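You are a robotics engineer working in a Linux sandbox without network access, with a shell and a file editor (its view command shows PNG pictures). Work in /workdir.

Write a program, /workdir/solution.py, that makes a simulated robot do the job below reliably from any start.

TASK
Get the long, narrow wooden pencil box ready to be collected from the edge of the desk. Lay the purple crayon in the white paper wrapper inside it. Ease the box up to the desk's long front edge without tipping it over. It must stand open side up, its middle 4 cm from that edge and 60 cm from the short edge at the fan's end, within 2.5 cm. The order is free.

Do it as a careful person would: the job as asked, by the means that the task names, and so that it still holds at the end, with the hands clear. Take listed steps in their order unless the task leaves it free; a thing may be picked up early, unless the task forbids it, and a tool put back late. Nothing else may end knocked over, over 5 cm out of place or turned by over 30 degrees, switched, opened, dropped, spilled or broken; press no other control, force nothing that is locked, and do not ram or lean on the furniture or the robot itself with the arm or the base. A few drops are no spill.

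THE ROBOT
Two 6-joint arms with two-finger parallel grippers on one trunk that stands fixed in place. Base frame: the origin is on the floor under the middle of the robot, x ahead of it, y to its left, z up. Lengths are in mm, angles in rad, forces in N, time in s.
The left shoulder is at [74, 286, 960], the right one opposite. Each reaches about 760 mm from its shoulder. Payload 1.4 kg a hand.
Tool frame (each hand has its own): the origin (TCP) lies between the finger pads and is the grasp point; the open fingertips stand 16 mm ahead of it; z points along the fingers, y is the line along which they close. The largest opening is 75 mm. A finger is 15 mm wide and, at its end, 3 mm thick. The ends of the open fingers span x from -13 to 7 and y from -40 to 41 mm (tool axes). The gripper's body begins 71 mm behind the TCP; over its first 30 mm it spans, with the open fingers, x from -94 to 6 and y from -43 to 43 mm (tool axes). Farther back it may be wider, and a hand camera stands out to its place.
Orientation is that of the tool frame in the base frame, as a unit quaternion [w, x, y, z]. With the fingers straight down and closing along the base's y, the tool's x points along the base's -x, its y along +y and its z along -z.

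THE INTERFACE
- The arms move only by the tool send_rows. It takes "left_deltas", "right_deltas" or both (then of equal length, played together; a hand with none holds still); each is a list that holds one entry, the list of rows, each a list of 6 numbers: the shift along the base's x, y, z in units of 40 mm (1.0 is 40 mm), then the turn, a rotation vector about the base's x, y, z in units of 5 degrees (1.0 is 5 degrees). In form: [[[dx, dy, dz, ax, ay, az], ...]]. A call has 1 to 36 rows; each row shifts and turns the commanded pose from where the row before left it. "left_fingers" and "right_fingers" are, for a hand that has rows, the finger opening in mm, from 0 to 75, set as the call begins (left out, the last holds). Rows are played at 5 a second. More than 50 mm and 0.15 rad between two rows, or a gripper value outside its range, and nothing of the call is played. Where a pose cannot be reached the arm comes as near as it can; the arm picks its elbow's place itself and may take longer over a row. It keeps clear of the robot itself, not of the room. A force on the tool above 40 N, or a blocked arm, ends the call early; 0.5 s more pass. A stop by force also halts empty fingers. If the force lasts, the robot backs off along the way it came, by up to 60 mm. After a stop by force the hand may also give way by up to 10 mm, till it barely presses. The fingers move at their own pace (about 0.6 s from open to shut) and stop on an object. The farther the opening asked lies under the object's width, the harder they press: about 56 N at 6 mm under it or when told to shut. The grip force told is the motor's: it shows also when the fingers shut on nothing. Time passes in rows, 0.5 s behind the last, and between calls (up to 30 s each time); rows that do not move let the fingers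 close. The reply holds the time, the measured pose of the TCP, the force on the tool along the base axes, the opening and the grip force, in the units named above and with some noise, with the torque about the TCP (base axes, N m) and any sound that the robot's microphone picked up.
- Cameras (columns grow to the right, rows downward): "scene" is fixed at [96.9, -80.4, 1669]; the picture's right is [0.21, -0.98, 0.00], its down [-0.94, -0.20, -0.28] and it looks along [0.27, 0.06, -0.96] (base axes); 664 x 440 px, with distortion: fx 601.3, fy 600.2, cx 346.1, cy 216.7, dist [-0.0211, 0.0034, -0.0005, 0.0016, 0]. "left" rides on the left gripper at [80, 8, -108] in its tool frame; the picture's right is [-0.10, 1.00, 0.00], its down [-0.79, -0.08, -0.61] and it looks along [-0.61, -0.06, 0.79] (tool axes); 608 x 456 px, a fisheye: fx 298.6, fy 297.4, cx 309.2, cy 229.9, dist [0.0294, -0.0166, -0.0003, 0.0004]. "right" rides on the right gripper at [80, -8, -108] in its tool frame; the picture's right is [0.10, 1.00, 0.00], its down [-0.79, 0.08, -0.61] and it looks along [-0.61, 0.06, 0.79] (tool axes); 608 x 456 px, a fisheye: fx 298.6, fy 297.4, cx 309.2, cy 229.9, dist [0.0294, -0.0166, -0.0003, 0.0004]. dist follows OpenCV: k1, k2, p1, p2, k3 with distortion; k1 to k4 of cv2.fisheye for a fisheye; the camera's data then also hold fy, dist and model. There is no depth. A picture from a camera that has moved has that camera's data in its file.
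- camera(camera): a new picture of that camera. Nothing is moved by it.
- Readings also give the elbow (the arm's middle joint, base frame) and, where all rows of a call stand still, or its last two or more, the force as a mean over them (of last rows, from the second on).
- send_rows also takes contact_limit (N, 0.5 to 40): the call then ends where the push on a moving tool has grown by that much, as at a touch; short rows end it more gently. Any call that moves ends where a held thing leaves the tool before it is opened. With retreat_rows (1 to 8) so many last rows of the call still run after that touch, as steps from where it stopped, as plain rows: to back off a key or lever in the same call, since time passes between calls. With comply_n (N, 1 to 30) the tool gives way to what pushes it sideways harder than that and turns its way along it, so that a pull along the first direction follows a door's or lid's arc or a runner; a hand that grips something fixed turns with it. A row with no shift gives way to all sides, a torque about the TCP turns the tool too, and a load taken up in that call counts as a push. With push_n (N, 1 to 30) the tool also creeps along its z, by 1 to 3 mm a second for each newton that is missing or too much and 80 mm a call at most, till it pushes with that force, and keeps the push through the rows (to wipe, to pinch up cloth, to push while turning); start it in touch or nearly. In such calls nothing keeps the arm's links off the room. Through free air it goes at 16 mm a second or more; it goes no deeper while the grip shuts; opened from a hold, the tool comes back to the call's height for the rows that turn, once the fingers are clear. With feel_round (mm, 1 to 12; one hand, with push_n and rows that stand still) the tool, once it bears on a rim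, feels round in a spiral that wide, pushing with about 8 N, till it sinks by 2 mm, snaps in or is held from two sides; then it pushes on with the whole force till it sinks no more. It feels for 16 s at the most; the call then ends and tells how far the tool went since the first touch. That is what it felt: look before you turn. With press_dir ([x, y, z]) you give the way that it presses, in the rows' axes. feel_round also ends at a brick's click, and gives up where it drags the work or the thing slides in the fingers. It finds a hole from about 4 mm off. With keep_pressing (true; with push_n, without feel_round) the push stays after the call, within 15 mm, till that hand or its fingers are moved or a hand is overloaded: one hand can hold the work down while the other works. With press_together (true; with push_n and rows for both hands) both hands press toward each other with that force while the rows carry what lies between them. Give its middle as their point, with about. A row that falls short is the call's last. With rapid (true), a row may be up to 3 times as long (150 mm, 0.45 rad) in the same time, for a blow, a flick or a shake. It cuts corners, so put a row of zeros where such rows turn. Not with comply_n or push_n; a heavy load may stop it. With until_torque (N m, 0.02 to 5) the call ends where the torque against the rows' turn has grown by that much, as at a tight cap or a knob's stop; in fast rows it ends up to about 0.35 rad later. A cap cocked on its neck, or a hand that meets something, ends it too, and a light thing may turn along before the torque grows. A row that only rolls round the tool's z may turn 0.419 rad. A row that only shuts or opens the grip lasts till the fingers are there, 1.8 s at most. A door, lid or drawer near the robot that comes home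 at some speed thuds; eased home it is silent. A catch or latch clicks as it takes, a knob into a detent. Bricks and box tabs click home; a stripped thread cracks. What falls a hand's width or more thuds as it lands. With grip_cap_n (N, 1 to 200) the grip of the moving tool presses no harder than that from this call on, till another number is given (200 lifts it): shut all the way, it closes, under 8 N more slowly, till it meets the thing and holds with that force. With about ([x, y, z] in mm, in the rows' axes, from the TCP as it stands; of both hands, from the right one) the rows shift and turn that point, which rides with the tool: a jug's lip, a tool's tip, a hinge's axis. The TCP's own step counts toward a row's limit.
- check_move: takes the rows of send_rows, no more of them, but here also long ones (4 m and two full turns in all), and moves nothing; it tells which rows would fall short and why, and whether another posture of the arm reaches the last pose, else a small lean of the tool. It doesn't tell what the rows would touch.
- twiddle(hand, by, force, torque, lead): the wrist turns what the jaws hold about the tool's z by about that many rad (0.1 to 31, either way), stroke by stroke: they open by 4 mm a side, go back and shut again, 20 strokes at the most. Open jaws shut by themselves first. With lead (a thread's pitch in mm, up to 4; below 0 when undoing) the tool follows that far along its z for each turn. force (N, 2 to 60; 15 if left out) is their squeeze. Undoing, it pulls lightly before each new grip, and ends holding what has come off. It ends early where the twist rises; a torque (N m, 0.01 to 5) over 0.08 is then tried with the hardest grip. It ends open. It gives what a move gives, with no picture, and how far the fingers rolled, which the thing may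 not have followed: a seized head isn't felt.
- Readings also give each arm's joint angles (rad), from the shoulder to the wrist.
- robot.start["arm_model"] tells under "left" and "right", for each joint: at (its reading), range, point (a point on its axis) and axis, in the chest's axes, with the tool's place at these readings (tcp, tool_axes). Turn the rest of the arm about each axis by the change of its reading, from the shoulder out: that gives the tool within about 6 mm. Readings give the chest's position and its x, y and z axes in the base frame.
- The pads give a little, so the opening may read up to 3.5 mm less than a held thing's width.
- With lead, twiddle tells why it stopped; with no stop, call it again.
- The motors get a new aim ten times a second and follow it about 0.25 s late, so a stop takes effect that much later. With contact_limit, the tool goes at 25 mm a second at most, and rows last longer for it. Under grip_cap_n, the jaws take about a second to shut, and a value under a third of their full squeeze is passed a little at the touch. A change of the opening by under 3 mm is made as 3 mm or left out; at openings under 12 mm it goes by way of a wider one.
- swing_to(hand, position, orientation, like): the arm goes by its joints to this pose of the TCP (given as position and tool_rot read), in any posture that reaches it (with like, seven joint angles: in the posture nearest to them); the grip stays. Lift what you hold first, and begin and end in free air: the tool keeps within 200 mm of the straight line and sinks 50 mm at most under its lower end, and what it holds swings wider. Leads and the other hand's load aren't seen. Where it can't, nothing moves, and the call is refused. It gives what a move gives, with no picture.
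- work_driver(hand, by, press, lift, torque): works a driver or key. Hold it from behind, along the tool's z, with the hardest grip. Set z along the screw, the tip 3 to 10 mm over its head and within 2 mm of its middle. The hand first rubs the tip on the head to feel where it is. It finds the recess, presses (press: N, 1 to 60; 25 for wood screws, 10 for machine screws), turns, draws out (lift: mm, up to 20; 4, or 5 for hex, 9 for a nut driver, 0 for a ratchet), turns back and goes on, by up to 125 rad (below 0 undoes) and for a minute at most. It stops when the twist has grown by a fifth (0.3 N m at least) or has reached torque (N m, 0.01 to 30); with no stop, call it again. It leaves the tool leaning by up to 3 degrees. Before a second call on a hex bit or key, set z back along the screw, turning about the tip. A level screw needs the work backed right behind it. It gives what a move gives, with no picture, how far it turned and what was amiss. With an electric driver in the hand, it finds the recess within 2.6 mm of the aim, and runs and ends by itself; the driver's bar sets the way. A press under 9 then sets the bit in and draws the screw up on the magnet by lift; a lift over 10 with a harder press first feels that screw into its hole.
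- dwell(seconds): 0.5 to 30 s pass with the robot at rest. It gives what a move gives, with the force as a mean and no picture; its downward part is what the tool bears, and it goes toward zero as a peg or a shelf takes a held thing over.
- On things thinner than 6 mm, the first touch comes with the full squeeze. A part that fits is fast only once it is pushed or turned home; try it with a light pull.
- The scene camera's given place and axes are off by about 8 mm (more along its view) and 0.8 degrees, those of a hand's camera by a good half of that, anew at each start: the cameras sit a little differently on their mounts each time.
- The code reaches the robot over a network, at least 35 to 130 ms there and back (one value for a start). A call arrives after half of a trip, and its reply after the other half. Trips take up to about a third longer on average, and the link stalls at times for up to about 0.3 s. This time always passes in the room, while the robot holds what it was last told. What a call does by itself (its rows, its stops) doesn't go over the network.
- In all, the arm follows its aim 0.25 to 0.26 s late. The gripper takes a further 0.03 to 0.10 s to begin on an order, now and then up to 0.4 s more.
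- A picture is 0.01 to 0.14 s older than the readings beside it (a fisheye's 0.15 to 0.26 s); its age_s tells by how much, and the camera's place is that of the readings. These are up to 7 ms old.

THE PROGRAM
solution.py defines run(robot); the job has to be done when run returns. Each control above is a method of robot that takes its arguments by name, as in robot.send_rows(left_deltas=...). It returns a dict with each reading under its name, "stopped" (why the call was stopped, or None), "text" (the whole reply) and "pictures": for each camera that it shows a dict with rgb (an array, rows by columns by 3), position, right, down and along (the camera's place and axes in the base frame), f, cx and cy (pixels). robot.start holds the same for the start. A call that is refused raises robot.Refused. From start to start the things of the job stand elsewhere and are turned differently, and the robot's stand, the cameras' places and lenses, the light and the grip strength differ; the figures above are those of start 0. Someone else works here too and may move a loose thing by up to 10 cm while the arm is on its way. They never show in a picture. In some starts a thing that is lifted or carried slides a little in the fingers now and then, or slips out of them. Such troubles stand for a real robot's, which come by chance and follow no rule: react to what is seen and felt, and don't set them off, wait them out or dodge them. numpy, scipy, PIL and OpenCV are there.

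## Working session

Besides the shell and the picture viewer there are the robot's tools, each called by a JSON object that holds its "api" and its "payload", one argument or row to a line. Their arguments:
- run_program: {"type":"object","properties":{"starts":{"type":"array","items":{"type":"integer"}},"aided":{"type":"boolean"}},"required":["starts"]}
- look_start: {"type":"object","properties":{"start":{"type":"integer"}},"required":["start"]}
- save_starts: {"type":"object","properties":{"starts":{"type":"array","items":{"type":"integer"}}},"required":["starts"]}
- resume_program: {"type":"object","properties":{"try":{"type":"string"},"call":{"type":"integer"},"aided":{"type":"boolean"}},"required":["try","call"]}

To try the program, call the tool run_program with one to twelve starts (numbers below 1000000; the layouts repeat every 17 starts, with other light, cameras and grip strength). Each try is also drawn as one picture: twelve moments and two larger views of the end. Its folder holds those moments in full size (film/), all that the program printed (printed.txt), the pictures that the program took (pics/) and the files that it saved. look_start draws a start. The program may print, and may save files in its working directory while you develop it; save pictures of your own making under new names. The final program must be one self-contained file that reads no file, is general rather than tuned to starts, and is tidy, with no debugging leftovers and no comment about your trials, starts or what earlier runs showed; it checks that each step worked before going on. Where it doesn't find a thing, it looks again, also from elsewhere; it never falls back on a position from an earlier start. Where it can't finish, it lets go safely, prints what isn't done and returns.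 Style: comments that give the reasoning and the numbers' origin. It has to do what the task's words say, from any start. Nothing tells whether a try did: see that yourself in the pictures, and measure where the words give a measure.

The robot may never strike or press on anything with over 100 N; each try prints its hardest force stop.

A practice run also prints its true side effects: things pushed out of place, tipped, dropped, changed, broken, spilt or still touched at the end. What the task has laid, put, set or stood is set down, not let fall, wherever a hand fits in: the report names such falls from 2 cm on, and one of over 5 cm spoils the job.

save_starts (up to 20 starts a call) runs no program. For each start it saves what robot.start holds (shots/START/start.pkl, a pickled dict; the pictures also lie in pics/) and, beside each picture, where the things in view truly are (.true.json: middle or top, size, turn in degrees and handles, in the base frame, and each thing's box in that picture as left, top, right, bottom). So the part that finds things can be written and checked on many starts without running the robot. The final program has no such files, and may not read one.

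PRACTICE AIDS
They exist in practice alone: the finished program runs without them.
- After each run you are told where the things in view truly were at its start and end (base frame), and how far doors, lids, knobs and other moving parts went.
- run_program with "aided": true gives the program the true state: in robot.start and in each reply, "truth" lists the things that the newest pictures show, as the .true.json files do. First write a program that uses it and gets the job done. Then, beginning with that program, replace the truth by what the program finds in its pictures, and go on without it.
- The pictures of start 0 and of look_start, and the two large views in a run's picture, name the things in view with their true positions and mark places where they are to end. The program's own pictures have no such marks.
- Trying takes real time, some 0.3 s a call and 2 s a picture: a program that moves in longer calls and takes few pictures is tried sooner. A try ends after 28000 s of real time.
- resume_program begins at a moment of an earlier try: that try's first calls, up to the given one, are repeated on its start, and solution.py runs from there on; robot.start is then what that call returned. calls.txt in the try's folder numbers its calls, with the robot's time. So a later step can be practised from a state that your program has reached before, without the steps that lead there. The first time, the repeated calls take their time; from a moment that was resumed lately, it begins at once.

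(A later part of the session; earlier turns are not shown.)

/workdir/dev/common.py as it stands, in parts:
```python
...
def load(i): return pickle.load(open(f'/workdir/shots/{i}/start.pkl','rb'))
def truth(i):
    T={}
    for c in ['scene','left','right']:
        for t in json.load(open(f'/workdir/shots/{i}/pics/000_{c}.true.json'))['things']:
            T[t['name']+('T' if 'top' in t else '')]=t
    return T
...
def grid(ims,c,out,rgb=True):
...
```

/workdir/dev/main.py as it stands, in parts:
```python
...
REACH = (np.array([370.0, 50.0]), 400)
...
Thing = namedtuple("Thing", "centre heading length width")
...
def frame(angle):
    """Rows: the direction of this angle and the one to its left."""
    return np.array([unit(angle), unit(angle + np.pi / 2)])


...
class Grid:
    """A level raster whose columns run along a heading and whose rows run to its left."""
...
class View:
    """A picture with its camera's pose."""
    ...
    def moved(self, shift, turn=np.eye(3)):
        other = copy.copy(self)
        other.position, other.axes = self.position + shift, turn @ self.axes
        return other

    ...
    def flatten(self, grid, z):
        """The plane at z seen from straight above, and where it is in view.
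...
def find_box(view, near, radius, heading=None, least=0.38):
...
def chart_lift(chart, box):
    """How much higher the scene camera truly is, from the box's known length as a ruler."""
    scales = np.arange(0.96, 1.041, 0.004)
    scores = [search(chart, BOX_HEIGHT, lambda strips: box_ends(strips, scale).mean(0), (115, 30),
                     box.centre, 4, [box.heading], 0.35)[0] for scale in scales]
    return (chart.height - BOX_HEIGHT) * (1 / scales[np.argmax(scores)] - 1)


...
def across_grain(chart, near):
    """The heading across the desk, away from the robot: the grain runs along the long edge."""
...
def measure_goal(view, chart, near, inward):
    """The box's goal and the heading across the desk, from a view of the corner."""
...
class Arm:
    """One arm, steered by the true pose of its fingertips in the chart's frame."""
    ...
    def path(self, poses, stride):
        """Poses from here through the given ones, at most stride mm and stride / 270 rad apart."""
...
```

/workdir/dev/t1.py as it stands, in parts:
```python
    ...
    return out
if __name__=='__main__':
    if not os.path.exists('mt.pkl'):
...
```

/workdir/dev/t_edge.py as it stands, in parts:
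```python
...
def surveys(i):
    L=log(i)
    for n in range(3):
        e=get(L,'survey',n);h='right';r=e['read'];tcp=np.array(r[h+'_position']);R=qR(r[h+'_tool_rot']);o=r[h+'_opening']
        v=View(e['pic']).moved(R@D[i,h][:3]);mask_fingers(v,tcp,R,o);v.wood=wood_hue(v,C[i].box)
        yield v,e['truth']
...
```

{"api": "run_program", "payload": {
  "starts": [102,103,104,105,106,107,108,109]
}}

```text
start 102: the program ran to its end; ended at 160 s after 92 calls; force stops 0; side effects: none; picture: runs/017_start102/film.png
truly, at the start (base frame, mm): crayon middle [310.0, 42.0, 764.0], turned -161.0 degrees; pencil box top [449.0, -74.0, 764.0], turned 135.0 degrees; pencil box middle [449.0, -74.0, 775.0], turned 135.0 degrees; walnut desk top [389.0, 346.0, 760.0], turned 45.0 degrees; felt board eraser middle [435.0, 209.0, 776.0], turned 53.0 degrees; notepad middle [354.0, 297.0, 764.0], turned -43.0 degrees; winding key middle [480.0, 267.0, 796.0], turned to -0.0 degrees (shut 0.0, open 1440.0); music box lid middle [530.0, 318.0, 850.0], turned to -0.0 degrees (shut 0.0, open 100.0); reading record card middle [251.0, 399.0, 760.0], turned -45.0 degrees; music box middle [530.0, 318.0, 797.0], turned 45.0 degrees; coin middle [417.0, 403.0, 761.0], turned 45.0 degrees; coin middle [463.0, 414.0, 761.0], turned 75.0 degrees
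truly, at the end (base frame, mm): crayon middle [333.0, -137.0, 768.0], turned 134.0 degrees; pencil box top [366.0, -146.0, 764.0], turned 135.0 degrees; pencil box middle [366.0, -146.0, 775.0], turned 135.0 degrees; walnut desk top [389.0, 346.0, 760.0], turned 45.0 degrees; rubber stamp middle [276.0, 530.0, 799.0], turned -33.0 degrees; reading record card middle [251.0, 399.0, 760.0], turned -45.0 degrees; coloured pencil middle [153.0, 527.0, 763.0], turned -135.0 degrees; dial middle [248.0, 658.0, 808.0], turned to 0.0 degrees (shut 0.0, open 355.0); ink pad middle [392.0, 505.0, 767.0], turned 45.0 degrees; coloured pencil middle [139.0, 577.0, 763.0], turned -127.0 degrees; reading timer middle [248.0, 658.0, 777.0], turned -45.0 degrees; coin middle [417.0, 403.0, 761.0], turned 45.0 degrees; notepad middle [354.0, 297.0, 764.0], turned -43.0 degrees; ink pad lid middle [445.0, 558.0, 772.0], turned to 180.0 degrees (shut 0.0, open 180.0); coin middle [463.0, 414.0, 761.0], turned 75.0 degrees; coin middle [495.0, 452.0, 761.0], turned 105.0 degrees
truly, parts that move: winding key turns from 0 (shut) to 1440 (open) degrees: -0 at the start, -0 to -0 on the way, -0 at the end; music box lid turns from 0 (shut) to 100 (open) degrees: -0 at the start, -0 to -0 on the way, -0 at the end; dial turns from 0 (shut) to 355 (open) degrees: 0 at the start, 0 to 0 on the way, 0 at the end; ink pad lid turns from 0 (shut) to 180 (open) degrees: 180 at the start, 180 to 180 on the way, 180 at the end
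Done: the crayon lies in the box, and the box stands at its place by the edge.

start 103: the program ran to its end; ended at 162 s after 94 calls; force stops 0; side effects: none; picture: runs/017_start103/film.png
truly, at the start (base frame, mm): crayon middle [354.0, 2.0, 764.0], turned 154.0 degrees; pencil box top [367.0, 97.0, 764.0], turned 135.0 degrees; pencil box middle [367.0, 97.0, 775.0], turned 135.0 degrees; walnut desk top [354.0, 382.0, 760.0], turned 45.0 degrees; felt board eraser middle [400.0, 244.0, 776.0], turned 53.0 degrees; notepad middle [318.0, 332.0, 764.0], turned -43.0 degrees; winding key middle [444.0, 303.0, 796.0], turned to -0.0 degrees (shut 0.0, open 1440.0); music box lid middle [495.0, 353.0, 850.0], turned to -0.0 degrees (shut 0.0, open 100.0); music box middle [495.0, 353.0, 797.0], turned 45.0 degrees; reading record card middle [216.0, 435.0, 760.0], turned -45.0 degrees; coin middle [382.0, 438.0, 761.0], turned 45.0 degrees; coin middle [428.0, 449.0, 761.0], turned 75.0 degrees; coin middle [460.0, 488.0, 761.0], turned 105.0 degrees; ink pad middle [356.0, 540.0, 767.0], turned 45.0 degrees; rubber stamp middle [241.0, 566.0, 799.0], turned -33.0 degrees
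truly, at the end (base frame, mm): crayon middle [325.0, -118.0, 768.0], turned 134.0 degrees; pencil box top [349.0, -113.0, 764.0], turned 134.0 degrees; pencil box middle [349.0, -113.0, 775.0], turned 134.0 degrees; walnut desk top [354.0, 382.0, 760.0], turned 45.0 degrees; ink pad middle [356.0, 540.0, 767.0], turned 45.0 degrees; coin middle [382.0, 438.0, 761.0], turned 45.0 degrees; notepad middle [318.0, 332.0, 764.0], turned -43.0 degrees; coin middle [428.0, 449.0, 761.0], turned 75.0 degrees; ink pad lid middle [410.0, 594.0, 772.0], turned to 180.0 degrees (shut 0.0, open 180.0); music box lid middle [495.0, 353.0, 850.0], turned to -0.0 degrees (shut 0.0, open 100.0); winding key middle [444.0, 303.0, 796.0], turned to -0.0 degrees (shut 0.0, open 1440.0); money box lid middle [534.0, 590.0, 843.0], turned to -0.0 degrees (shut 0.0, open 110.0); music box middle [495.0, 353.0, 797.0], turned 45.0 degrees; felt board eraser middle [400.0, 244.0, 776.0], turned 53.0 degrees; money box middle [538.0, 594.0, 800.0], turned 45.0 degrees; pen pot middle [460.0, 728.0, 809.0], turned -45.0 degrees
truly, parts that move: winding key turns from 0 (shut) to 1440 (open) degrees: -0 at the start, -0 to -0 on the way, -0 at the end; music box lid turns from 0 (shut) to 100 (open) degrees: -0 at the start, -0 to -0 on the way, -0 at the end; dial turns from 0 (shut) to 355 (open) degrees: 0 at the start, 0 to 0 on the way, 0 at the end; ink pad lid turns from 0 (shut) to 180 (open) degrees: 180 at the start, 180 to 180 on the way, 180 at the end; money box lid turns from 0 (shut) to 110 (open) degrees: -0 at the start, -0 to -0 on the way, -0 at the end
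Done: the crayon lies in the box, and the box stands at its place by the edge.

start 104: the program ran to its end; ended at 169 s after 58 calls; force stops 0; side effects: none; picture: runs/017_start104/film.png
truly, at the start (base frame, mm): crayon middle [551.0, 123.0, 764.0], turned 116.0 degrees; pencil box top [519.0, -52.0, 764.0], turned 90.0 degrees; pencil box middle [519.0, -52.0, 775.0], turned 90.0 degrees; walnut desk top [820.0, 220.0, 760.0], turned 0.0 degrees
truly, at the end (base frame, mm): crayon middle [551.0, 123.0, 764.0], turned 116.0 degrees; pencil box top [519.0, -52.0, 764.0], turned 90.0 degrees; pencil box middle [519.0, -52.0, 775.0], turned 90.0 degrees; walnut desk top [820.0, 220.0, 760.0], turned 0.0 degrees; chalk slate middle [580.0, -550.0, 765.0], turned 0.0 degrees
While measuring: the front edge does not show
While measuring: the front edge does not show
Setback: the desk's edges could not be measured
While measuring: the front edge does not show
While measuring: the front edge does not show
Setback: the desk's edges could not be measured
While measuring: the front edge does not show
While measuring: the short edge does not show
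While measuring: the short edge does not show
Setback: the desk's edges could not be measured
While measuring: the front edge does not show
While measuring: the short edge does not show
While measuring: the short edge does not show
Setback: the desk's edges could not be measured
Not done: the crayon is not in the box; the box is not at its place by the edge.

start 105: the program ran to its end; ended at 220 s after 133 calls; force stops 0; side effects: none; picture: runs/017_start105/film.png
truly, at the start (base frame, mm): crayon middle [281.0, 124.0, 764.0], turned 1.0 degrees; pencil box top [498.0, 21.0, 764.0], turned 135.0 degrees; pencil box middle [498.0, 21.0, 775.0], turned 135.0 degrees; walnut desk top [424.0, 382.0, 760.0], turned 45.0 degrees; felt board eraser middle [470.0, 244.0, 776.0], turned 53.0 degrees; notepad middle [389.0, 332.0, 764.0], turned -43.0 degrees; winding key middle [515.0, 303.0, 796.0], turned to -0.0 degrees (shut 0.0, open 1440.0); music box lid middle [565.0, 353.0, 850.0], turned to -0.0 degrees (shut 0.0, open 100.0); reading record card middle [286.0, 435.0, 760.0], turned -45.0 degrees; music box middle [566.0, 353.0, 797.0], turned 45.0 degrees; coin middle [453.0, 438.0, 761.0], turned 45.0 degrees; coin middle [499.0, 449.0, 761.0], turned 75.0 degrees
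truly, at the end (base frame, mm): crayon middle [419.0, -103.0, 768.0], turned 135.0 degrees; pencil box top [412.0, -109.0, 764.0], turned 135.0 degrees; pencil box middle [412.0, -109.0, 775.0], turned 135.0 degrees; walnut desk top [424.0, 382.0, 760.0], turned 45.0 degrees; rubber stamp middle [311.0, 566.0, 799.0], turned -33.0 degrees; reading record card middle [286.0, 435.0, 760.0], turned -45.0 degrees; coloured pencil middle [188.0, 563.0, 763.0], turned -135.0 degrees; dial middle [283.0, 693.0, 808.0], turned to 0.0 degrees (shut 0.0, open 355.0); ink pad middle [427.0, 540.0, 767.0], turned 45.0 degrees; notepad middle [389.0, 332.0, 764.0], turned -43.0 degrees; reading timer middle [283.0, 693.0, 777.0], turned -45.0 degrees; coin middle [453.0, 438.0, 761.0], turned 45.0 degrees; ink pad lid middle [481.0, 594.0, 772.0], turned to 180.0 degrees (shut 0.0, open 180.0); coin middle [499.0, 449.0, 761.0], turned 75.0 degrees; music box lid middle [565.0, 353.0, 850.0], turned to -0.0 degrees (shut 0.0, open 100.0); coin middle [530.0, 488.0, 761.0], turned 105.0 degrees
truly, parts that move: winding key turns from 0 (shut) to 1440 (open) degrees: -0 at the start, -0 to -0 on the way, -0 at the end; music box lid turns from 0 (shut) to 100 (open) degrees: -0 at the start, -0 to -0 on the way, -0 at the end; dial turns from 0 (shut) to 355 (open) degrees: 0 at the start, 0 to 0 on the way, 0 at the end; ink pad lid turns from 0 (shut) to 180 (open) degrees: 180 at the start, 180 to 180 on the way, 180 at the end
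Setback: a thing is no longer where it was
Done: the crayon lies in the box, and the box stands at its place by the edge.

start 106: the program ran to its end; ended at 156 s after 96 calls; force stops 0; side effects: none; picture: runs/017_start106/film.png
truly, at the start (base frame, mm): crayon middle [279.0, 260.0, 764.0], turned 4.0 degrees; pencil box top [372.0, 93.0, 764.0], turned 135.0 degrees; pencil box middle [372.0, 93.0, 775.0], turned 135.0 degrees; walnut desk top [389.0, 417.0, 760.0], turned 45.0 degrees; notepad middle [354.0, 368.0, 764.0], turned -43.0 degrees; felt board eraser middle [435.0, 279.0, 776.0], turned 53.0 degrees; winding key middle [480.0, 338.0, 796.0], turned to -0.0 degrees (shut 0.0, open 1440.0); music box lid middle [530.0, 388.0, 850.0], turned to -0.0 degrees (shut 0.0, open 100.0); reading record card middle [251.0, 470.0, 760.0], turned -45.0 degrees; coin middle [417.0, 474.0, 761.0], turned 45.0 degrees; music box middle [530.0, 389.0, 797.0], turned 45.0 degrees; coin middle [463.0, 484.0, 761.0], turned 75.0 degrees; ink pad middle [392.0, 576.0, 767.0], turned 45.0 degrees; coin middle [495.0, 523.0, 761.0], turned 105.0 degrees; rubber stamp middle [276.0, 601.0, 799.0], turned -33.0 degrees; ink pad lid middle [445.0, 629.0, 772.0], turned to 180.0 degrees (shut 0.0, open 180.0)
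truly, at the end (base frame, mm): crayon middle [358.0, -86.0, 768.0], turned -46.0 degrees; pencil box top [384.0, -81.0, 764.0], turned 134.0 degrees; pencil box middle [384.0, -81.0, 775.0], turned 134.0 degrees; walnut desk top [389.0, 417.0, 760.0], turned 45.0 degrees; reading record card middle [251.0, 470.0, 760.0], turned -45.0 degrees; notepad middle [354.0, 368.0, 764.0], turned -43.0 degrees; coloured pencil middle [153.0, 598.0, 763.0], turned -135.0 degrees; ink pad middle [392.0, 576.0, 767.0], turned 45.0 degrees; coin middle [417.0, 474.0, 761.0], turned 45.0 degrees; coin middle [463.0, 484.0, 761.0], turned 75.0 degrees; music box lid middle [530.0, 388.0, 850.0], turned to -0.0 degrees (shut 0.0, open 100.0); winding key middle [480.0, 338.0, 796.0], turned to -0.0 degrees (shut 0.0, open 1440.0); ink pad lid middle [445.0, 629.0, 772.0], turned to 180.0 degrees (shut 0.0, open 180.0); felt board eraser middle [435.0, 279.0, 776.0], turned 53.0 degrees; music box middle [530.0, 389.0, 797.0], turned 45.0 degrees; money box lid middle [569.0, 626.0, 843.0], turned to -0.0 degrees (shut 0.0, open 110.0)
truly, parts that move: winding key turns from 0 (shut) to 1440 (open) degrees: -0 at the start, -0 to -0 on the way, -0 at the end; music box lid turns from 0 (shut) to 100 (open) degrees: -0 at the start, -0 to -0 on the way, -0 at the end; ink pad lid turns from 0 (shut) to 180 (open) degrees: 180 at the start, 180 to 180 on the way, 180 at the end; dial turns from 0 (shut) to 355 (open) degrees: 0 at the start, 0 to 0 on the way, 0 at the end; money box lid turns from 0 (shut) to 110 (open) degrees: -0 at the start, -0 to -0 on the way, -0 at the end
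Done: the crayon lies in the box, and the box stands at its place by the edge.

start 107: the program ran to its end; ended at 245 s after 125 calls; force stops 0; side effects: none; picture: runs/017_start107/film.png
truly, at the start (base frame, mm): crayon middle [192.0, 182.0, 764.0], turned 124.0 degrees; pencil box top [356.0, 47.0, 764.0], turned 135.0 degrees; pencil box middle [356.0, 47.0, 775.0], turned 135.0 degrees; walnut desk top [318.0, 417.0, 760.0], turned 45.0 degrees; felt board eraser middle [364.0, 279.0, 776.0], turned 53.0 degrees; winding key middle [409.0, 338.0, 796.0], turned to -0.0 degrees (shut 0.0, open 1440.0); notepad middle [283.0, 368.0, 764.0], turned -43.0 degrees; music box lid middle [459.0, 388.0, 850.0], turned to -0.0 degrees (shut 0.0, open 100.0); music box middle [460.0, 389.0, 797.0], turned 45.0 degrees; coin middle [347.0, 474.0, 761.0], turned 45.0 degrees; reading record card middle [180.0, 470.0, 760.0], turned -45.0 degrees; coin middle [393.0, 484.0, 761.0], turned 75.0 degrees; tumbler middle [622.0, 311.0, 806.0], turned -45.0 degrees
truly, at the end (base frame, mm): crayon middle [271.0, -67.0, 768.0], turned 133.0 degrees; pencil box top [306.0, -72.0, 764.0], turned 133.0 degrees; pencil box middle [306.0, -72.0, 775.0], turned 133.0 degrees; walnut desk top [318.0, 417.0, 760.0], turned 45.0 degrees; reading record card middle [180.0, 470.0, 760.0], turned -45.0 degrees; coin middle [347.0, 474.0, 761.0], turned 45.0 degrees; notepad middle [283.0, 368.0, 764.0], turned -43.0 degrees; music box lid middle [459.0, 388.0, 850.0], turned to -0.0 degrees (shut 0.0, open 100.0); ink pad middle [321.0, 576.0, 767.0], turned 45.0 degrees; coin middle [393.0, 484.0, 761.0], turned 75.0 degrees; winding key middle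 [409.0, 338.0, 796.0], turned to -0.0 degrees (shut 0.0, open 1440.0); coin middle [424.0, 523.0, 761.0], turned 105.0 degrees; music box middle [460.0, 389.0, 797.0], turned 45.0 degrees; felt board eraser middle [364.0, 279.0, 776.0], turned 53.0 degrees; coloured pencil middle [82.0, 598.0, 763.0], turned -135.0 degrees; money box lid middle [499.0, 626.0, 843.0], turned to -0.0 degrees (shut 0.0, open 110.0)
truly, parts that move: winding key turns from 0 (shut) to 1440 (open) degrees: -0 at the start, -0 to -0 on the way, -0 at the end; music box lid turns from 0 (shut) to 100 (open) degrees: -0 at the start, -0 to -0 on the way, -0 at the end; ink pad lid turns from 0 (shut) to 180 (open) degrees: 180 at the start, 180 to 180 on the way, 180 at the end; money box lid turns from 0 (shut) to 110 (open) degrees: -0 at the start, -0 to -0 on the way, -0 at the end
Done: the crayon lies in the box, and the box stands at its place by the edge.

start 108: the program ran to its end; ended at 224 s after 122 calls; force stops 0; side effects: none; picture: runs/017_start108/film.png
truly, at the start (base frame, mm): crayon middle [318.0, 194.0, 764.0], turned 76.0 degrees; pencil box top [398.0, -53.0, 764.0], turned 135.0 degrees; pencil box middle [398.0, -53.0, 775.0], turned 135.0 degrees; walnut desk top [389.0, 346.0, 760.0], turned 45.0 degrees; felt board eraser middle [435.0, 209.0, 776.0], turned 53.0 degrees; notepad middle [354.0, 297.0, 764.0], turned -43.0 degrees; winding key middle [480.0, 267.0, 796.0], turned to -0.0 degrees (shut 0.0, open 1440.0); reading record card middle [251.0, 399.0, 760.0], turned -45.0 degrees; music box lid middle [530.0, 318.0, 850.0], turned to -0.0 degrees (shut 0.0, open 100.0); music box middle [530.0, 318.0, 797.0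], turned 45.0 degrees; coin middle [417.0, 403.0, 761.0], turned 45.0 degrees
truly, at the end (base frame, mm): crayon middle [336.0, -136.0, 768.0], turned -44.0 degrees; pencil box top [370.0, -145.0, 764.0], turned 136.0 degrees; pencil box middle [370.0, -145.0, 775.0], turned 136.0 degrees; walnut desk top [389.0, 346.0, 760.0], turned 45.0 degrees; rubber stamp middle [276.0, 530.0, 799.0], turned -33.0 degrees; reading record card middle [251.0, 399.0, 760.0], turned -45.0 degrees; coloured pencil middle [153.0, 527.0, 763.0], turned -135.0 degrees; ink pad middle [392.0, 505.0, 767.0], turned 45.0 degrees; coloured pencil middle [139.0, 577.0, 763.0], turned -127.0 degrees; coin middle [417.0, 403.0, 761.0], turned 45.0 degrees; coloured pencil middle [100.0, 595.0, 763.0], turned -138.0 degrees; ink pad lid middle [445.0, 558.0, 772.0], turned to 180.0 degrees (shut 0.0, open 180.0); notepad middle [354.0, 297.0, 764.0], turned -43.0 degrees; coin middle [463.0, 414.0, 761.0], turned 75.0 degrees; music box lid middle [530.0, 318.0, 850.0], turned to -0.0 degrees (shut 0.0, open 100.0); money box lid middle [569.0, 555.0, 843.0], turned to -0.0 degrees (shut 0.0, open 110.0)
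truly, parts that move: winding key turns from 0 (shut) to 1440 (open) degrees: -0 at the start, -0 to -0 on the way, -0 at the end; music box lid turns from 0 (shut) to 100 (open) degrees: -0 at the start, -0 to -0 on the way, -0 at the end; dial turns from 0 (shut) to 355 (open) degrees: 0 at the start, 0 to 0 on the way, 0 at the end; ink pad lid turns from 0 (shut) to 180 (open) degrees: 180 at the start, 180 to 180 on the way, 180 at the end; sharpener crank turns from 0 (shut) to 360 (open) degrees: 0 at the start, 0 to 0 on the way, 0 at the end; money box lid turns from 0 (shut) to 110 (open) degrees: -0 at the start, -0 to -0 on the way, -0 at the end
Setback: a thing is no longer where it was
Setback: a thing is no longer where it was
Done: the crayon lies in the box, and the box stands at its place by the edge.

start 109: the program ran to its end; ended at 202 s after 118 calls; force stops 0; side effects: none; picture: runs/017_start109/film.png
truly, at the start (base frame, mm): crayon middle [312.0, 194.0, 764.0], turned 90.0 degrees; pencil box top [420.0, 45.0, 764.0], turned 135.0 degrees; pencil box middle [420.0, 45.0, 775.0], turned 135.0 degrees; walnut desk top [318.0, 417.0, 760.0], turned 45.0 degrees; felt board eraser middle [364.0, 279.0, 776.0], turned 53.0 degrees; winding key middle [409.0, 338.0, 796.0], turned to -0.0 degrees (shut 0.0, open 1440.0); notepad middle [283.0, 368.0, 764.0], turned -43.0 degrees; music box lid middle [459.0, 388.0, 850.0], turned to -0.0 degrees (shut 0.0, open 100.0); music box middle [460.0, 389.0, 797.0], turned 45.0 degrees; coin middle [347.0, 474.0, 761.0], turned 45.0 degrees; reading record card middle [180.0, 470.0, 760.0], turned -45.0 degrees; coin middle [393.0, 484.0, 761.0], turned 75.0 degrees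; tumbler middle [622.0, 311.0, 806.0], turned -45.0 degrees; coin middle [424.0, 523.0, 761.0], turned 105.0 degrees; checked duster middle [686.0, 108.0, 763.0], its own corners [[680.0, -139.0, 763.0], [914.0, 89.0, 764.0], [696.0, 331.0, 765.0], [463.0, 103.0, 764.0]], 100% lying open
truly, at the end (base frame, mm): crayon middle [281.0, -67.0, 768.0], turned 132.0 degrees; pencil box top [310.0, -78.0, 764.0], turned 134.0 degrees; pencil box middle [310.0, -78.0, 775.0], turned 134.0 degrees; walnut desk top [318.0, 417.0, 760.0], turned 45.0 degrees; reading record card middle [180.0, 470.0, 760.0], turned -45.0 degrees; coin middle [347.0, 474.0, 761.0], turned 45.0 degrees; notepad middle [283.0, 368.0, 764.0], turned -43.0 degrees; ink pad middle [321.0, 576.0, 767.0], turned 45.0 degrees; music box lid middle [459.0, 388.0, 850.0], turned to -0.0 degrees (shut 0.0, open 100.0); coin middle [393.0, 484.0, 761.0], turned 75.0 degrees; winding key middle [409.0, 338.0, 796.0], turned to -0.0 degrees (shut 0.0, open 1440.0); coin middle [424.0, 523.0, 761.0], turned 105.0 degrees; ink pad lid middle [375.0, 629.0, 772.0], turned to 180.0 degrees (shut 0.0, open 180.0); music box middle [460.0, 389.0, 797.0], turned 45.0 degrees; felt board eraser middle [364.0, 279.0, 776.0], turned 53.0 degrees; coloured pencil middle [82.0, 598.0, 763.0], turned -135.0 degrees
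truly, parts that move: winding key turns from 0 (shut) to 1440 (open) degrees: -0 at the start, -0 to -0 on the way, -0 at the end; music box lid turns from 0 (shut) to 100 (open) degrees: -0 at the start, -0 to -0 on the way, -0 at the end; ink pad lid turns from 0 (shut) to 180 (open) degrees: 180 at the start, 180 to 180 on the way, 180 at the end
Done: the crayon lies in the box, and the box stands at its place by the edge.
```

```bash
cd /workdir; ls runs/017_start104 runs/017_start104/pics | head -70; cat runs/017_start104/pics/*right.json | head -40
```

```text
runs/017_start104:
calls.txt
film
film.png
pics
printed.txt
solution.py

runs/017_start104/pics:
000_left.json
000_left.png
000_right.json
000_right.png
000_scene.json
000_scene.png
003_scene.json
003_scene.png
006_right.json
006_right.png
009_right.json
009_right.png
012_right.json
012_right.png
015_right.json
015_right.png
018_right.json
018_right.png
021_right.json
021_right.png
024_scene.json
024_scene.png
027_right.json
027_right.png
030_right.json
030_right.png
033_right.json
033_right.png
036_right.json
036_right.png
039_right.json
039_right.png
042_right.json
042_right.png
045_scene.json
045_scene.png
048_right.json
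048_right.png
051_right.json
051_right.png
054_right.json
054_right.png
056_right.json
056_right.png
059_right.json
059_right.png
061_right.json
061_right.png
064_scene.json
064_scene.png
066_right.json
066_right.png
069_right.json
069_right.png
071_right.json
071_right.png
074_right.json
074_right.png
076_right.json
076_right.png
079_right.json
{"position": [213.0, -169.9, 1089.1], "right": [-0.0945, 0.9955, 0.0108], "down": [0.7855, 0.0679, 0.6151], "along": [0.6116, 0.0667, -0.7884], "f": 298.6, "cx": 309.2, "cy": 229.9, "fy": 297.4, "dist": [0.0294, -0.0166, -0.0003, 0.0004], "model": "fisheye", "age_s": 0.237}{"position": [187.1, -288.7, 1090.0], "right": [-0.0149, 0.9999, -0.0026], "down": [0.6763, 0.012, 0.7365], "along": [0.7364, 0.0093, -0.6764], "f": 298.6, "cx": 309.2, "cy": 229.9, "fy": 297.4, "dist": [0.0294, -0.0166, -0.0003, 0.0004], "model": "fisheye", "age_s": 0.211}{"position": [331.9, -335.6, 1079.7], "right": [0.0009, 0.9996, 0.03], "down": [0.6135, -0.0243, 0.7893], "along": [0.7898, 0.0178, -0.6132], "f": 298.6, "cx": 309.2, "cy": 229.9, "fy": 297.4, "dist": [0.0294, -0.0166, -0.0003, 0.0004], "model": "fisheye", "age_s": 0.231}{"position": [354.6, -305.2, 1084.8], "right": [-0.1146, 0.9929, 0.0313], "down": [0.6178, 0.0465, 0.785], "along": [0.778, 0.1094, -0.6187], "f": 298.6, "cx": 309.2, "cy": 229.9, "fy": 297.4, "dist": [0.0294, -0.0166, -0.0003, 0.0004], "model": "fisheye", "age_s": 0.239}{"position": [285.3, -385.1, 1083.9], "right": [-0.0069, 0.9992, 0.0403], "down": [0.6431, -0.0264, 0.7653], "along": [0.7657, 0.0312, -0.6423], "f": 298.6, "cx": 309.2, "cy": 229.9, "fy": 297.4, "dist": [0.0294, -0.0166, -0.0003, 0.0004], "model": "fisheye", "age_s": 0.232}{"position": [256.1, -323.3, 1085.4], "right": [-0.0112, 0.9994, 0.0344], "down": [0.6181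, -0.0201, 0.7859], "along": [0.786, 0.0301, -0.6175], "f": 298.6, "cx": 309.2, "cy": 229.9, "fy": 297.4, "dist": [0.0294, -0.0166, -0.0003, 0.0004], "model": "fisheye", "age_s": 0.21}{"position": [234.8, -352.0, 1088.7], "right": [0.002, 0.9999, 0.0158], "down": [0.6178, -0.0137, 0.7863], "along": [0.7864, 0.0082, -0.6178], "f": 298.6, "cx": 309.2, "cy": 229.9, "fy": 297.4, "dist": [0.0294, -0.0166, -0.0003, 0.0004], "model": "fisheye", "age_s": 0.226}{"position": [187.8, -290.8, 1089.7], "right": [-0.0218, 0.9996, -0.0136], "down": [0.6793, 0.0248, 0.7335], "along": [0.7335, 0.0067, -0.6796], "f": 298.6, "cx": 309.2, "cy": 229.9, "fy": 297.4, "dist": [0.0294, -0.0166, -0.0003, 0.0004], "model": "fisheye", "age_s": 0.237}{"position": [328.1, -326.9, 1093.1], "right": [0.0039, 0.9996, 0.028], "down": [0.6253, -0.0243, 0.78], "along": [0.7804, 0.0145, -0.6252], "f": 298.6, "cx": 309.2, "cy": 229.9, "fy": 297.4, "dist": [0.0294, -0.0166, -0.0003, 0.0004], "model": "fisheye", "age_s": 0.242}{"position": [357.3, -294.7, 1087.6], "right": [-0.1125, 0.9931, 0.0303], "down": [0.6167, 0.046, 0.7859], "along": [0.7791, 0.1071, -0.6177], "f": 298.6, "cx": 309.2, "cy": 229.9, "fy": 297.4, "dist": [0.0294, -0.0166, -0.0003, 0.0004], "model": "fisheye", "age_s": 0.21}{"position": [285.9, -379.6, 1083.4], "right": [-0.0177, 0.9989, 0.0442], "down": [0.6403, -0.0226, 0.7678], "along": [0.768, 0.0419, -0.6392], "f": 298.6, "cx": 309.2, "cy": 229.9, "fy": 297.4, "dist": [0.0294, -0.0166, -0.0003, 0.0004], "model": "fisheye", "age_s": 0.225}{"position": [258.0, -307.9, 1089.4], "right": [-0.0098, 0.9995, 0.0307], "down": [0.6242, -0.0179, 0.7811], "along": [0.7812, 0.0268, -0.6237], "f": 298.6, "cx": 309.2, "cy": 229.9, "fy": 297.4, "dist": [0.0294, -0.0166, -0.0003, 0.0004], "model": "fisheye",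 "age_s": 0.212}{"position": [234.5, -345.8, 1087.1], "right": [-0.004, 0.9998, 0.0181], "down": [0.624, -0.0116, 0.7813], "along": [0.7814, 0.0144, -0.6239], "f": 298.6, "cx": 309.2, "cy": 229.9, "fy": 297.4, "dist": [0.0294, -0.0166, -0.0003, 0.0004], "model": "fisheye", "age_s": 0.236}{"position": [188.5, -288.0, 1090.8], "right": [-0.0195, 0.9997, -0.0126], "down": [0.6803, 0.0225, 0.7327], "along": [0.7328, 0.0058, -0.6805], "f": 298.6, "cx": 309.2, "cy": 229.9, "fy": 297.4, "dist": [0.0294, -0.0166, -0.0003, 0.0004], "model": "fisheye", "age_s": 0.223}{"position": [329.8, -321.3, 1096.0], "right": [0.0095, 0.9997, 0.0229], "down": [0.6258, -0.0238, 0.7796], "along": [0.78, 0.0069, -0.6259], "f": 298.6, "cx": 309.2, "cy": 229.9, "fy": 297.4, "dist": [0.0294, -0.0166, -0.0003, 0.0004], "model": "fisheye", "age_s": 0.238}{"position": [313.4, -257.3, 1084.2], "right": [0.1605, 0.9851, 0.0614], "down": [0.628, -0.1499, 0.7637], "along": [0.7615, -0.0841, -0.6427], "f": 298.6, "cx": 309.2, "cy": 229.9, "fy": 297.4, "dist": [0.0294, -0.0166, -0.0003, 0.0004], "model": "fisheye", "age_s": 0.24}{"position": [240.7, -338.9, 1088.2], "right": [0.1726, 0.9835, 0.0543], "down": [0.6181, -0.1511, 0.7715], "along": [0.767, -0.0995, -0.634], "f": 298.6, "cx": 309.2, "cy": 229.9, "fy": 297.4, "dist": [0.0294, -0.0166, -0.0003, 0.0004], "model": "fisheye", "age_s": 0.23}{"position": [223.7, -261.7, 1089.6], "right": [0.1902, 0.9807, 0.0445], "down": [0.6133, -0.1541, 0.7747], "along": [0.7666, -0.12, -0.6308], "f": 298.6, "cx": 309.2, "cy": 229.9, "fy": 297.4, "dist": [0.0294, -0.0166, -0.0003, 0.0004], "model": "fisheye", "age_s": 0.21}{"position": [194.0, -292.0, 1088.1], "right": [0.1931, 0.9803, 0.0419], "down": [0.6085, -0.1531, 0.7785], "along": [0.7696, -0.1249, -0.6261], "f":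 298.6, "cx": 309.2, "cy": 229.9, "fy": 297.4, "dist": [0.0294, -0.0166, -0.0003, 0.0004], "model": "fisheye", "age_s": 0.217}{"position": [187.8, -288.3, 1090.3], "right": [-0.017, 0.9998, -0.0087], "down": [0.6796, 0.0179, 0.7334], "along": [0.7334, 0.0065, -0.6798], "f": 298.6, "cx": 309.2, "cy": 229.9, "fy": 297.4, "dist": [0.0294, -0.0166, -0.0003, 0.0004], "model": "fisheye", "age_s": 0.22}{"position": [329.2, -322.0, 1094.3], "right": [0.0023, 0.9996, 0.0287], "down": [0.6279, -0.0238, 0.7779], "along": [0.7783, 0.0163, -0.6277], "f": 298.6, "cx": 309.2, "cy": 229.9, "fy": 297.4, "dist": [0.0294, -0.0166, -0.0003, 0.0004], "model": "fisheye", "age_s": 0.215}{"position": [314.5, -256.6, 1085.5], "right": [0.1683, 0.984, 0.0573], "down": [0.6262, -0.1517, 0.7648], "along": [0.7613, -0.0929, -0.6418], "f": 298.6, "cx": 309.2, "cy": 229.9, "fy": 297.4, "dist": [0.0294, -0.0166, -0.0003, 0.0004], "model": "fisheye", "age_s": 0.233}{"position": [241.6, -338.8, 1090.5], "right": [0.1755, 0.9836, 0.0415], "down": [0.621, -0.1432, 0.7706], "along": [0.7639, -0.1095, -0.636], "f": 298.6, "cx": 309.2, "cy": 229.9, "fy": 297.4, "dist": [0.0294, -0.0166, -0.0003, 0.0004], "model": "fisheye", "age_s": 0.229}{"position": [221.5, -258.4, 1094.0], "right": [0.2014, 0.9782, 0.0499], "down": [0.6113, -0.1653, 0.774], "along": [0.7654, -0.1254, -0.6313], "f": 298.6, "cx": 309.2, "cy": 229.9, "fy": 297.4, "dist": [0.0294, -0.0166, -0.0003, 0.0004], "model": "fisheye", "age_s": 0.226}{"position": [191.3, -288.3, 1089.1], "right": [0.2045, 0.9778, 0.0466], "down": [0.6123, -0.1649, 0.7732], "along": [0.7637, -0.1295, -0.6324], "f": 298.6, "cx": 309.2, "cy": 229.9, "fy": 297.4, "dist": [0.0294, -0.0166, -0.0003, 0.0004], "model": "fisheye", "age_s": 0.22}
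```

```bash
cd /workdir/dev; cat > pics.py <<'E'
from common import *
import os
def pic(run,start,n):
    f=glob.glob(f'/workdir/runs/{run}_start{start}/pics/{n:03d}_*.png')[0]
    p=json.load(open(f[:-3]+'json'));p['rgb']=cv2.imread(f)[:,:,::-1].copy();p.setdefault('model','pinhole');return p
def numbers(run,start): return sorted(int(os.path.basename(f)[:3]) for f in glob.glob(f'/workdir/runs/{run}_start{start}/pics/*.png'))
if __name__=='__main__':
    ims=[]
    for k in map(int,sys.argv[3:]):
        im=pic(sys.argv[1],sys.argv[2],k)['rgb'];cv2.putText(im,str(k),(5,25),0,0.8,(0,255,0),2);ims.append(im)
    grid(ims,min(3,len(ims)),'/workdir/dev/m1.png')
E
python3 pics.py 017 104 3 6 9 12 15 21; cat ../runs/017_start104/pics/003_scene.json
```

```text
{"position": [418.1, 209.2, 1731.7], "right": [-0.9937, 0.1116, 0.0], "down": [0.1086, 0.9667, -0.2316], "along": [-0.0259, -0.2301, -0.9728], "f": 601.3, "cx": 346.1, "cy": 216.7, "fy": 600.2, "dist": [-0.0211, 0.0034, -0.0005, 0.0016, 0], "model": "radial", "age_s": 0.03}
```

View /workdir/dev/m1.png

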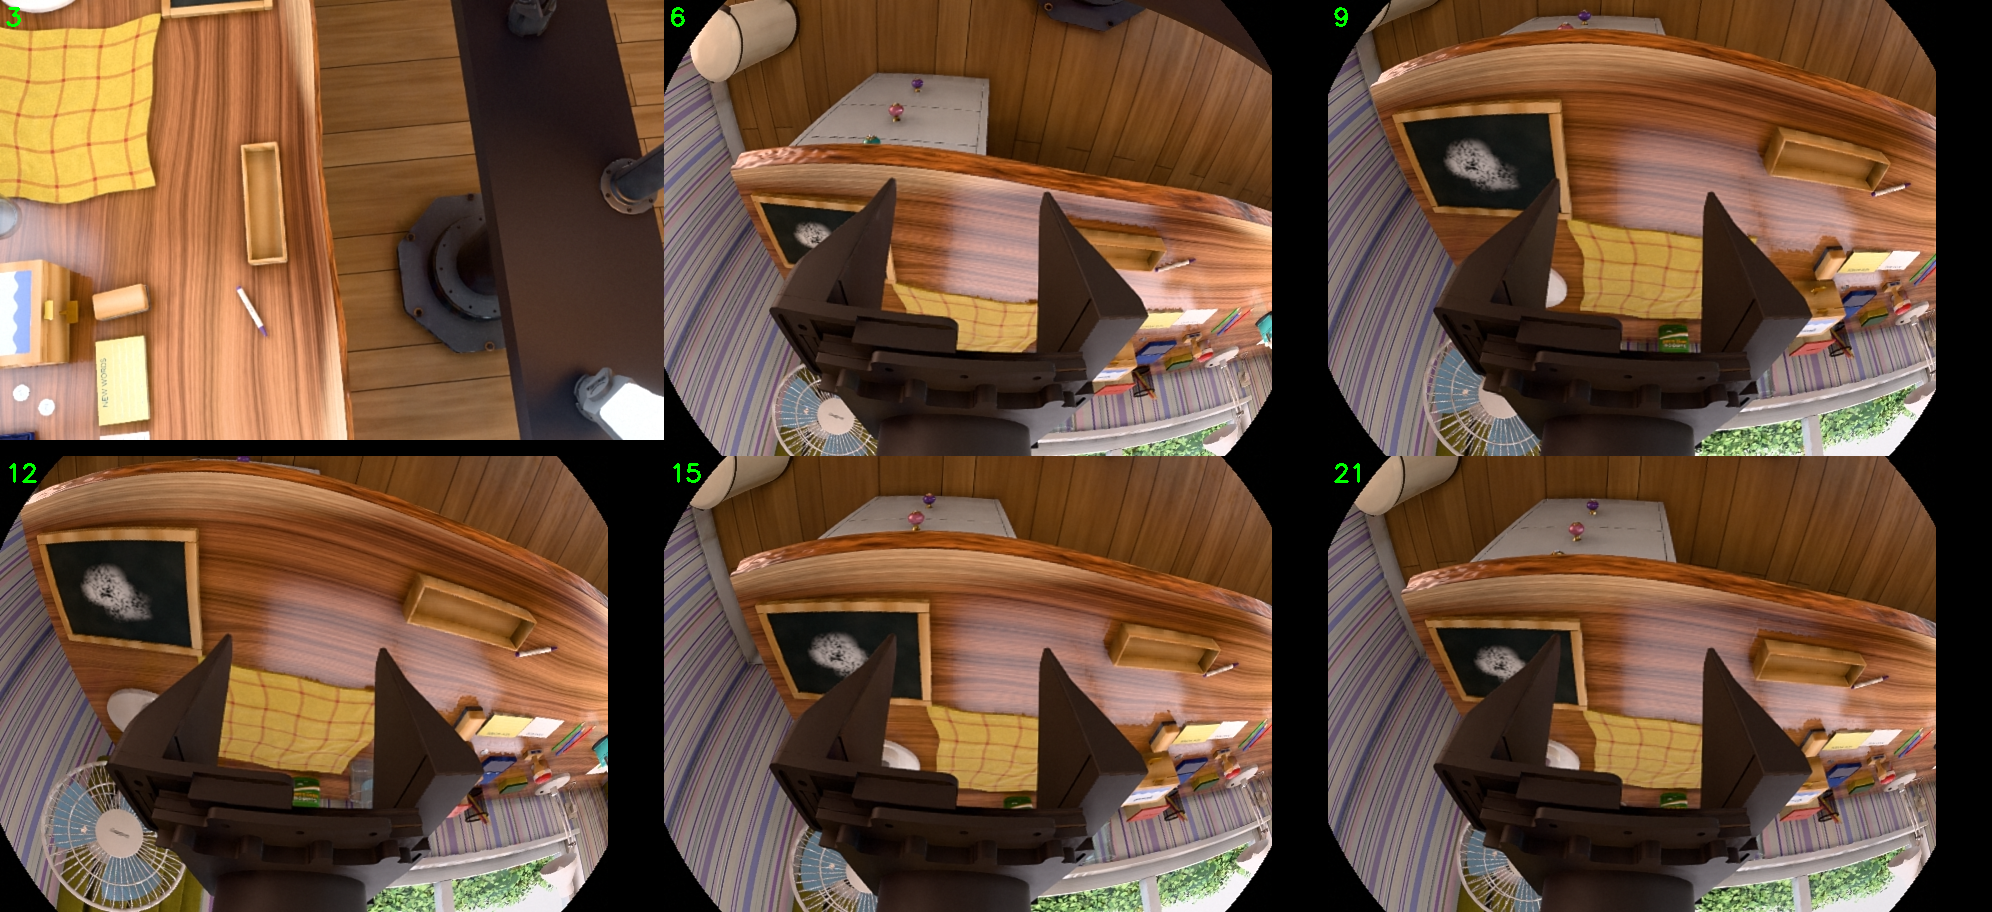

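```bash
cd /workdir/dev; cat > replay.py <<'E'
from pics import *
exec(open('/workdir/dev/main.py').read())
S0=load(0)
def tool_of(p,side):
    q=S0['pictures'][side];w,x,y,z=S0[side+'_tool_rot'];A=Rotation.from_quat([x,y,z,w]).as_matrix()
    C0=View(q).axes;C=View(p).axes;axes=C@C0.T@A
    return np.array(p['position'])-axes@(A.T@(np.array(q['position'])-S0[side+'_position'])),axes
class FakeRobot:
    start=S0
    def camera(s,camera): return {'pictures':{camera:s.pic}}
def look(arm,p,chart,box,opening=75):
    tcp,axes=tool_of(p,arm.side);x,y,z,w=Rotation.from_matrix(axes).as_quat()
    arm.reading={arm.side+'_position':tcp,arm.side+'_tool_rot':[w,x,y,z],arm.side+'_opening':opening};arm.robot.pic=p
    return arm.look(chart,box)
E
cat > t13.py <<'E'
from replay import *
chart=View(pic('017',104,3));box=find_box(chart,*REACH,None,0.5);lift=chart_lift(chart,box);chart=chart.moved([0,0,lift]);box=find_box(chart,box.centre,15,box.heading)
print(box,lift);inward=across_grain(chart,box.centre);print(np.degrees(inward))
arm=Arm(FakeRobot(),'right');V=[]
for n in (6,9,12,15,18,21):
    v=look(arm,pic('017',104,n),chart,box);V.append(v);print(n,arm.shift.round(1),np.degrees(Rotation.from_matrix(arm.turn).as_rotvec()).round(1))
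    try: g,inward=measure_goal(v,chart,box.centre,inward);print(g.round(1),np.degrees(inward).round(1))
    except Setback as e: print(e)
pickle.dump((chart.__dict__,tuple(box),[v.__dict__ for v in V]),open('v104.pkl','wb'))
g=Grid((480,-300),0,150,480,1.5)
grid([np.exp(v.flatten(g,760)[0])-10 for v in [chart]+V],7,'m1.png')
E
python3 t13.py
```

```text
Thing(centre=array([524.95636898, -57.49961924]), heading=np.float64(-1.5882496193148399), length=200.0, width=60.0) 7.594354838709671
-4.9172077
6 [  4.2  -8.2 -10.8] [-3.4  2.7  3.4]
[ 468.7 -118.8] -1.7
9 [-0.3 -4.1 -2.2] [-3.   3.7  3.3]
[ 458.4 -121.6] 4.6
12 [ 0.6 -8.2 -1.8] [-3.5  3.4  3.1]
[ 468.8 -124.2] -2.0
15 [-0.5 -1.6 -2.5] [-2.   3.7  3.4]
the front edge does not show
18 [ 0.3 -6.4 -5.1] [-2.9  3.4  3.2]
the front edge does not show
21 [ 0.  -2.8 -4. ] [-2.5  3.7  3.4]
[ 488.6 -108.9] -14.0
```

View /workdir/dev/m1.png

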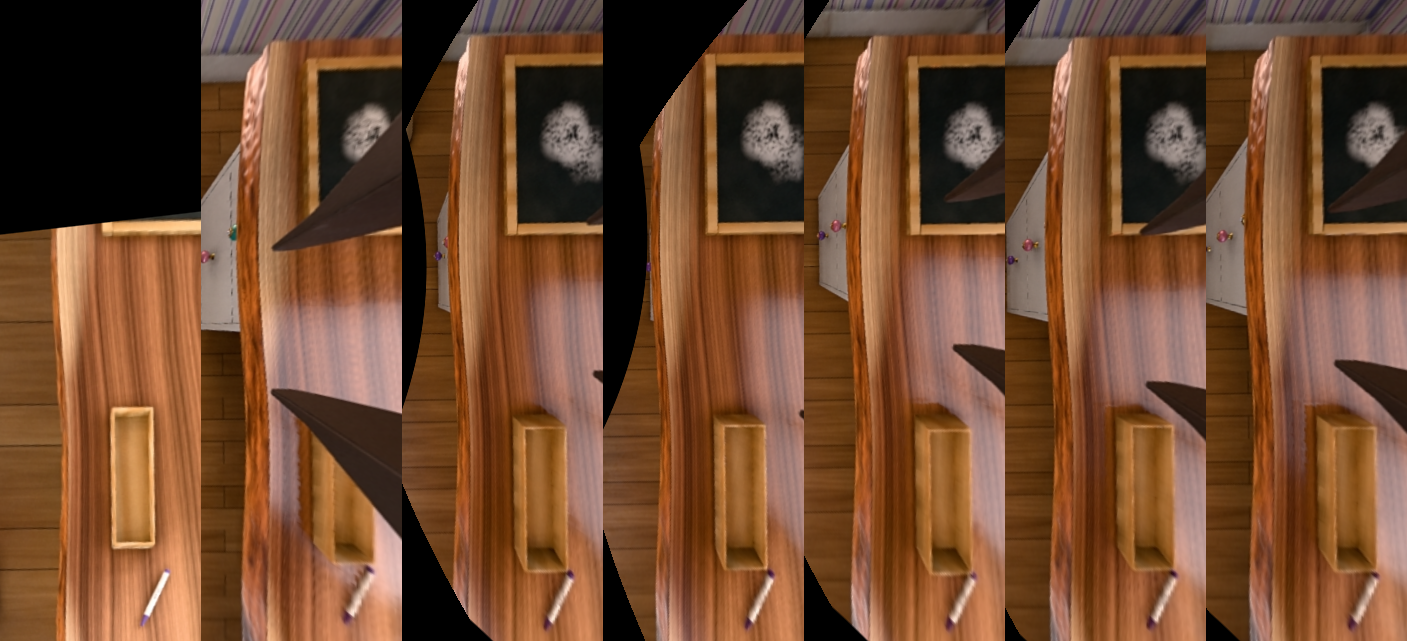

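```bash
cd /workdir/dev; cat > t14.py <<'E'
# dataset of registered survey views
from replay import *
import os
D=pickle.load(open('surveys.pkl','rb')) if os.path.exists('surveys.pkl') else {}
TR={i:truth(i) for i in range(17)}
def job(d):
    run,st=os.path.basename(d).split('_start');st=int(st)
    ns=[n for n in numbers(run,st) if n>0];ps=[pic(run,st,n) for n in ns]
    k=[i for i,p in enumerate(ps) if p['model']!='fisheye']
    if not k: return None
    chart=View(ps[k[0]]);hs=[p for p in ps[k[0]+1:(k[1] if len(k)>1 else None)] if p['position'][2]>1040][:6]
    if len(hs)<3: return None
    T=TR[st%17];tb=np.array(T['pencil box']['centre'][:2])
    box=find_box(chart,tb,60,np.radians(T['pencil box']['yaw']));lift=chart_lift(chart,box);chart=chart.moved([0,0,lift]);box=find_box(chart,box.centre,15,box.heading)
    arm=Arm(FakeRobot(),'right');V=[]
    for p in hs:
        try: V.append(look(arm,p,chart,box))
        except Setback: pass
    pack=lambda v:dict(v.__dict__,rgb=None,free=v.free.astype(np.uint8))
    desk=T['walnut deskT']
    return dict(chart=pack(chart),box=tuple(box),views=[pack(v) for v in V],desk=np.array(desk['top'][:2])+box.centre-tb,yaw=np.radians(desk['yaw']))
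todo={}
for d in sorted(glob.glob('../runs/*_start*')):
    st=int(d.split('start')[1])
    if int(d.split('/')[2][:3])>=8 and st not in D: todo[st]=d
from multiprocessing import Pool
for st,r in zip(todo,Pool(2).map(job,list(todo.values()),1)):
    if r: D[st]=r
pickle.dump(D,open('surveys.pkl','wb'));print({k:len(v['views']) for k,v in D.items()})
E
time python3 t14.py
cat > sv.py <<'E'
from replay import *
def unpack(d):
    v=View.__new__(View);v.__dict__.update(d);v.rgb=v.lens['rgb'].astype(np.float32);v.free=v.free.astype(np.float32);return v
D=pickle.load(open('/workdir/dev/surveys.pkl','rb'))
for s in D.values(): s['chart']=unpack(s['chart']);s['views']=[unpack(v) for v in s['views']];s['box']=Thing(*s['box']);s['goal']=s['desk']+np.array([-360,-340])@frame(s['yaw'])
E
```

```text
{1: 4, 10: 4, 5: 4, 6: 4, 9: 4, 12: 4, 4: 6, 19: 4, 22: 4, 3: 4, 39: 4, 11: 4, 13: 4, 14: 4, 15: 4, 16: 4, 7: 4, 8: 5, 102: 4, 103: 4, 104: 6, 105: 4, 106: 4, 107: 4, 108: 4, 109: 4}
real	3m37.396s
user	6m50.106s
sys	0m14.927s
```

```bash
cd /workdir/dev; cat > t15.py <<'E'
from sv import *
ims=[]
for st,s in D.items():
    g=Grid(s['desk']+np.array([-400,-480])@frame(s['yaw']),s['yaw'],55,500,0.75)
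    v=s['views'][1];im,fr=v.flatten(g,760);im=(np.exp(im)-10)*fr[...,None]
    im=cv2.resize(im,None,fx=1,fy=0.35,interpolation=cv2.INTER_AREA);im=np.ascontiguousarray(np.clip(im*170/np.percentile(im[...,0],90),0,255))
    im[::12,len(g.along)//2]=(0,255,255);cv2.putText(im,str(st),(5,15),0,0.5,(0,255,0),1);ims.append(im)
grid(ims,13,'m1.png')
E
python3 t15.py
```

```text
(no output)
```

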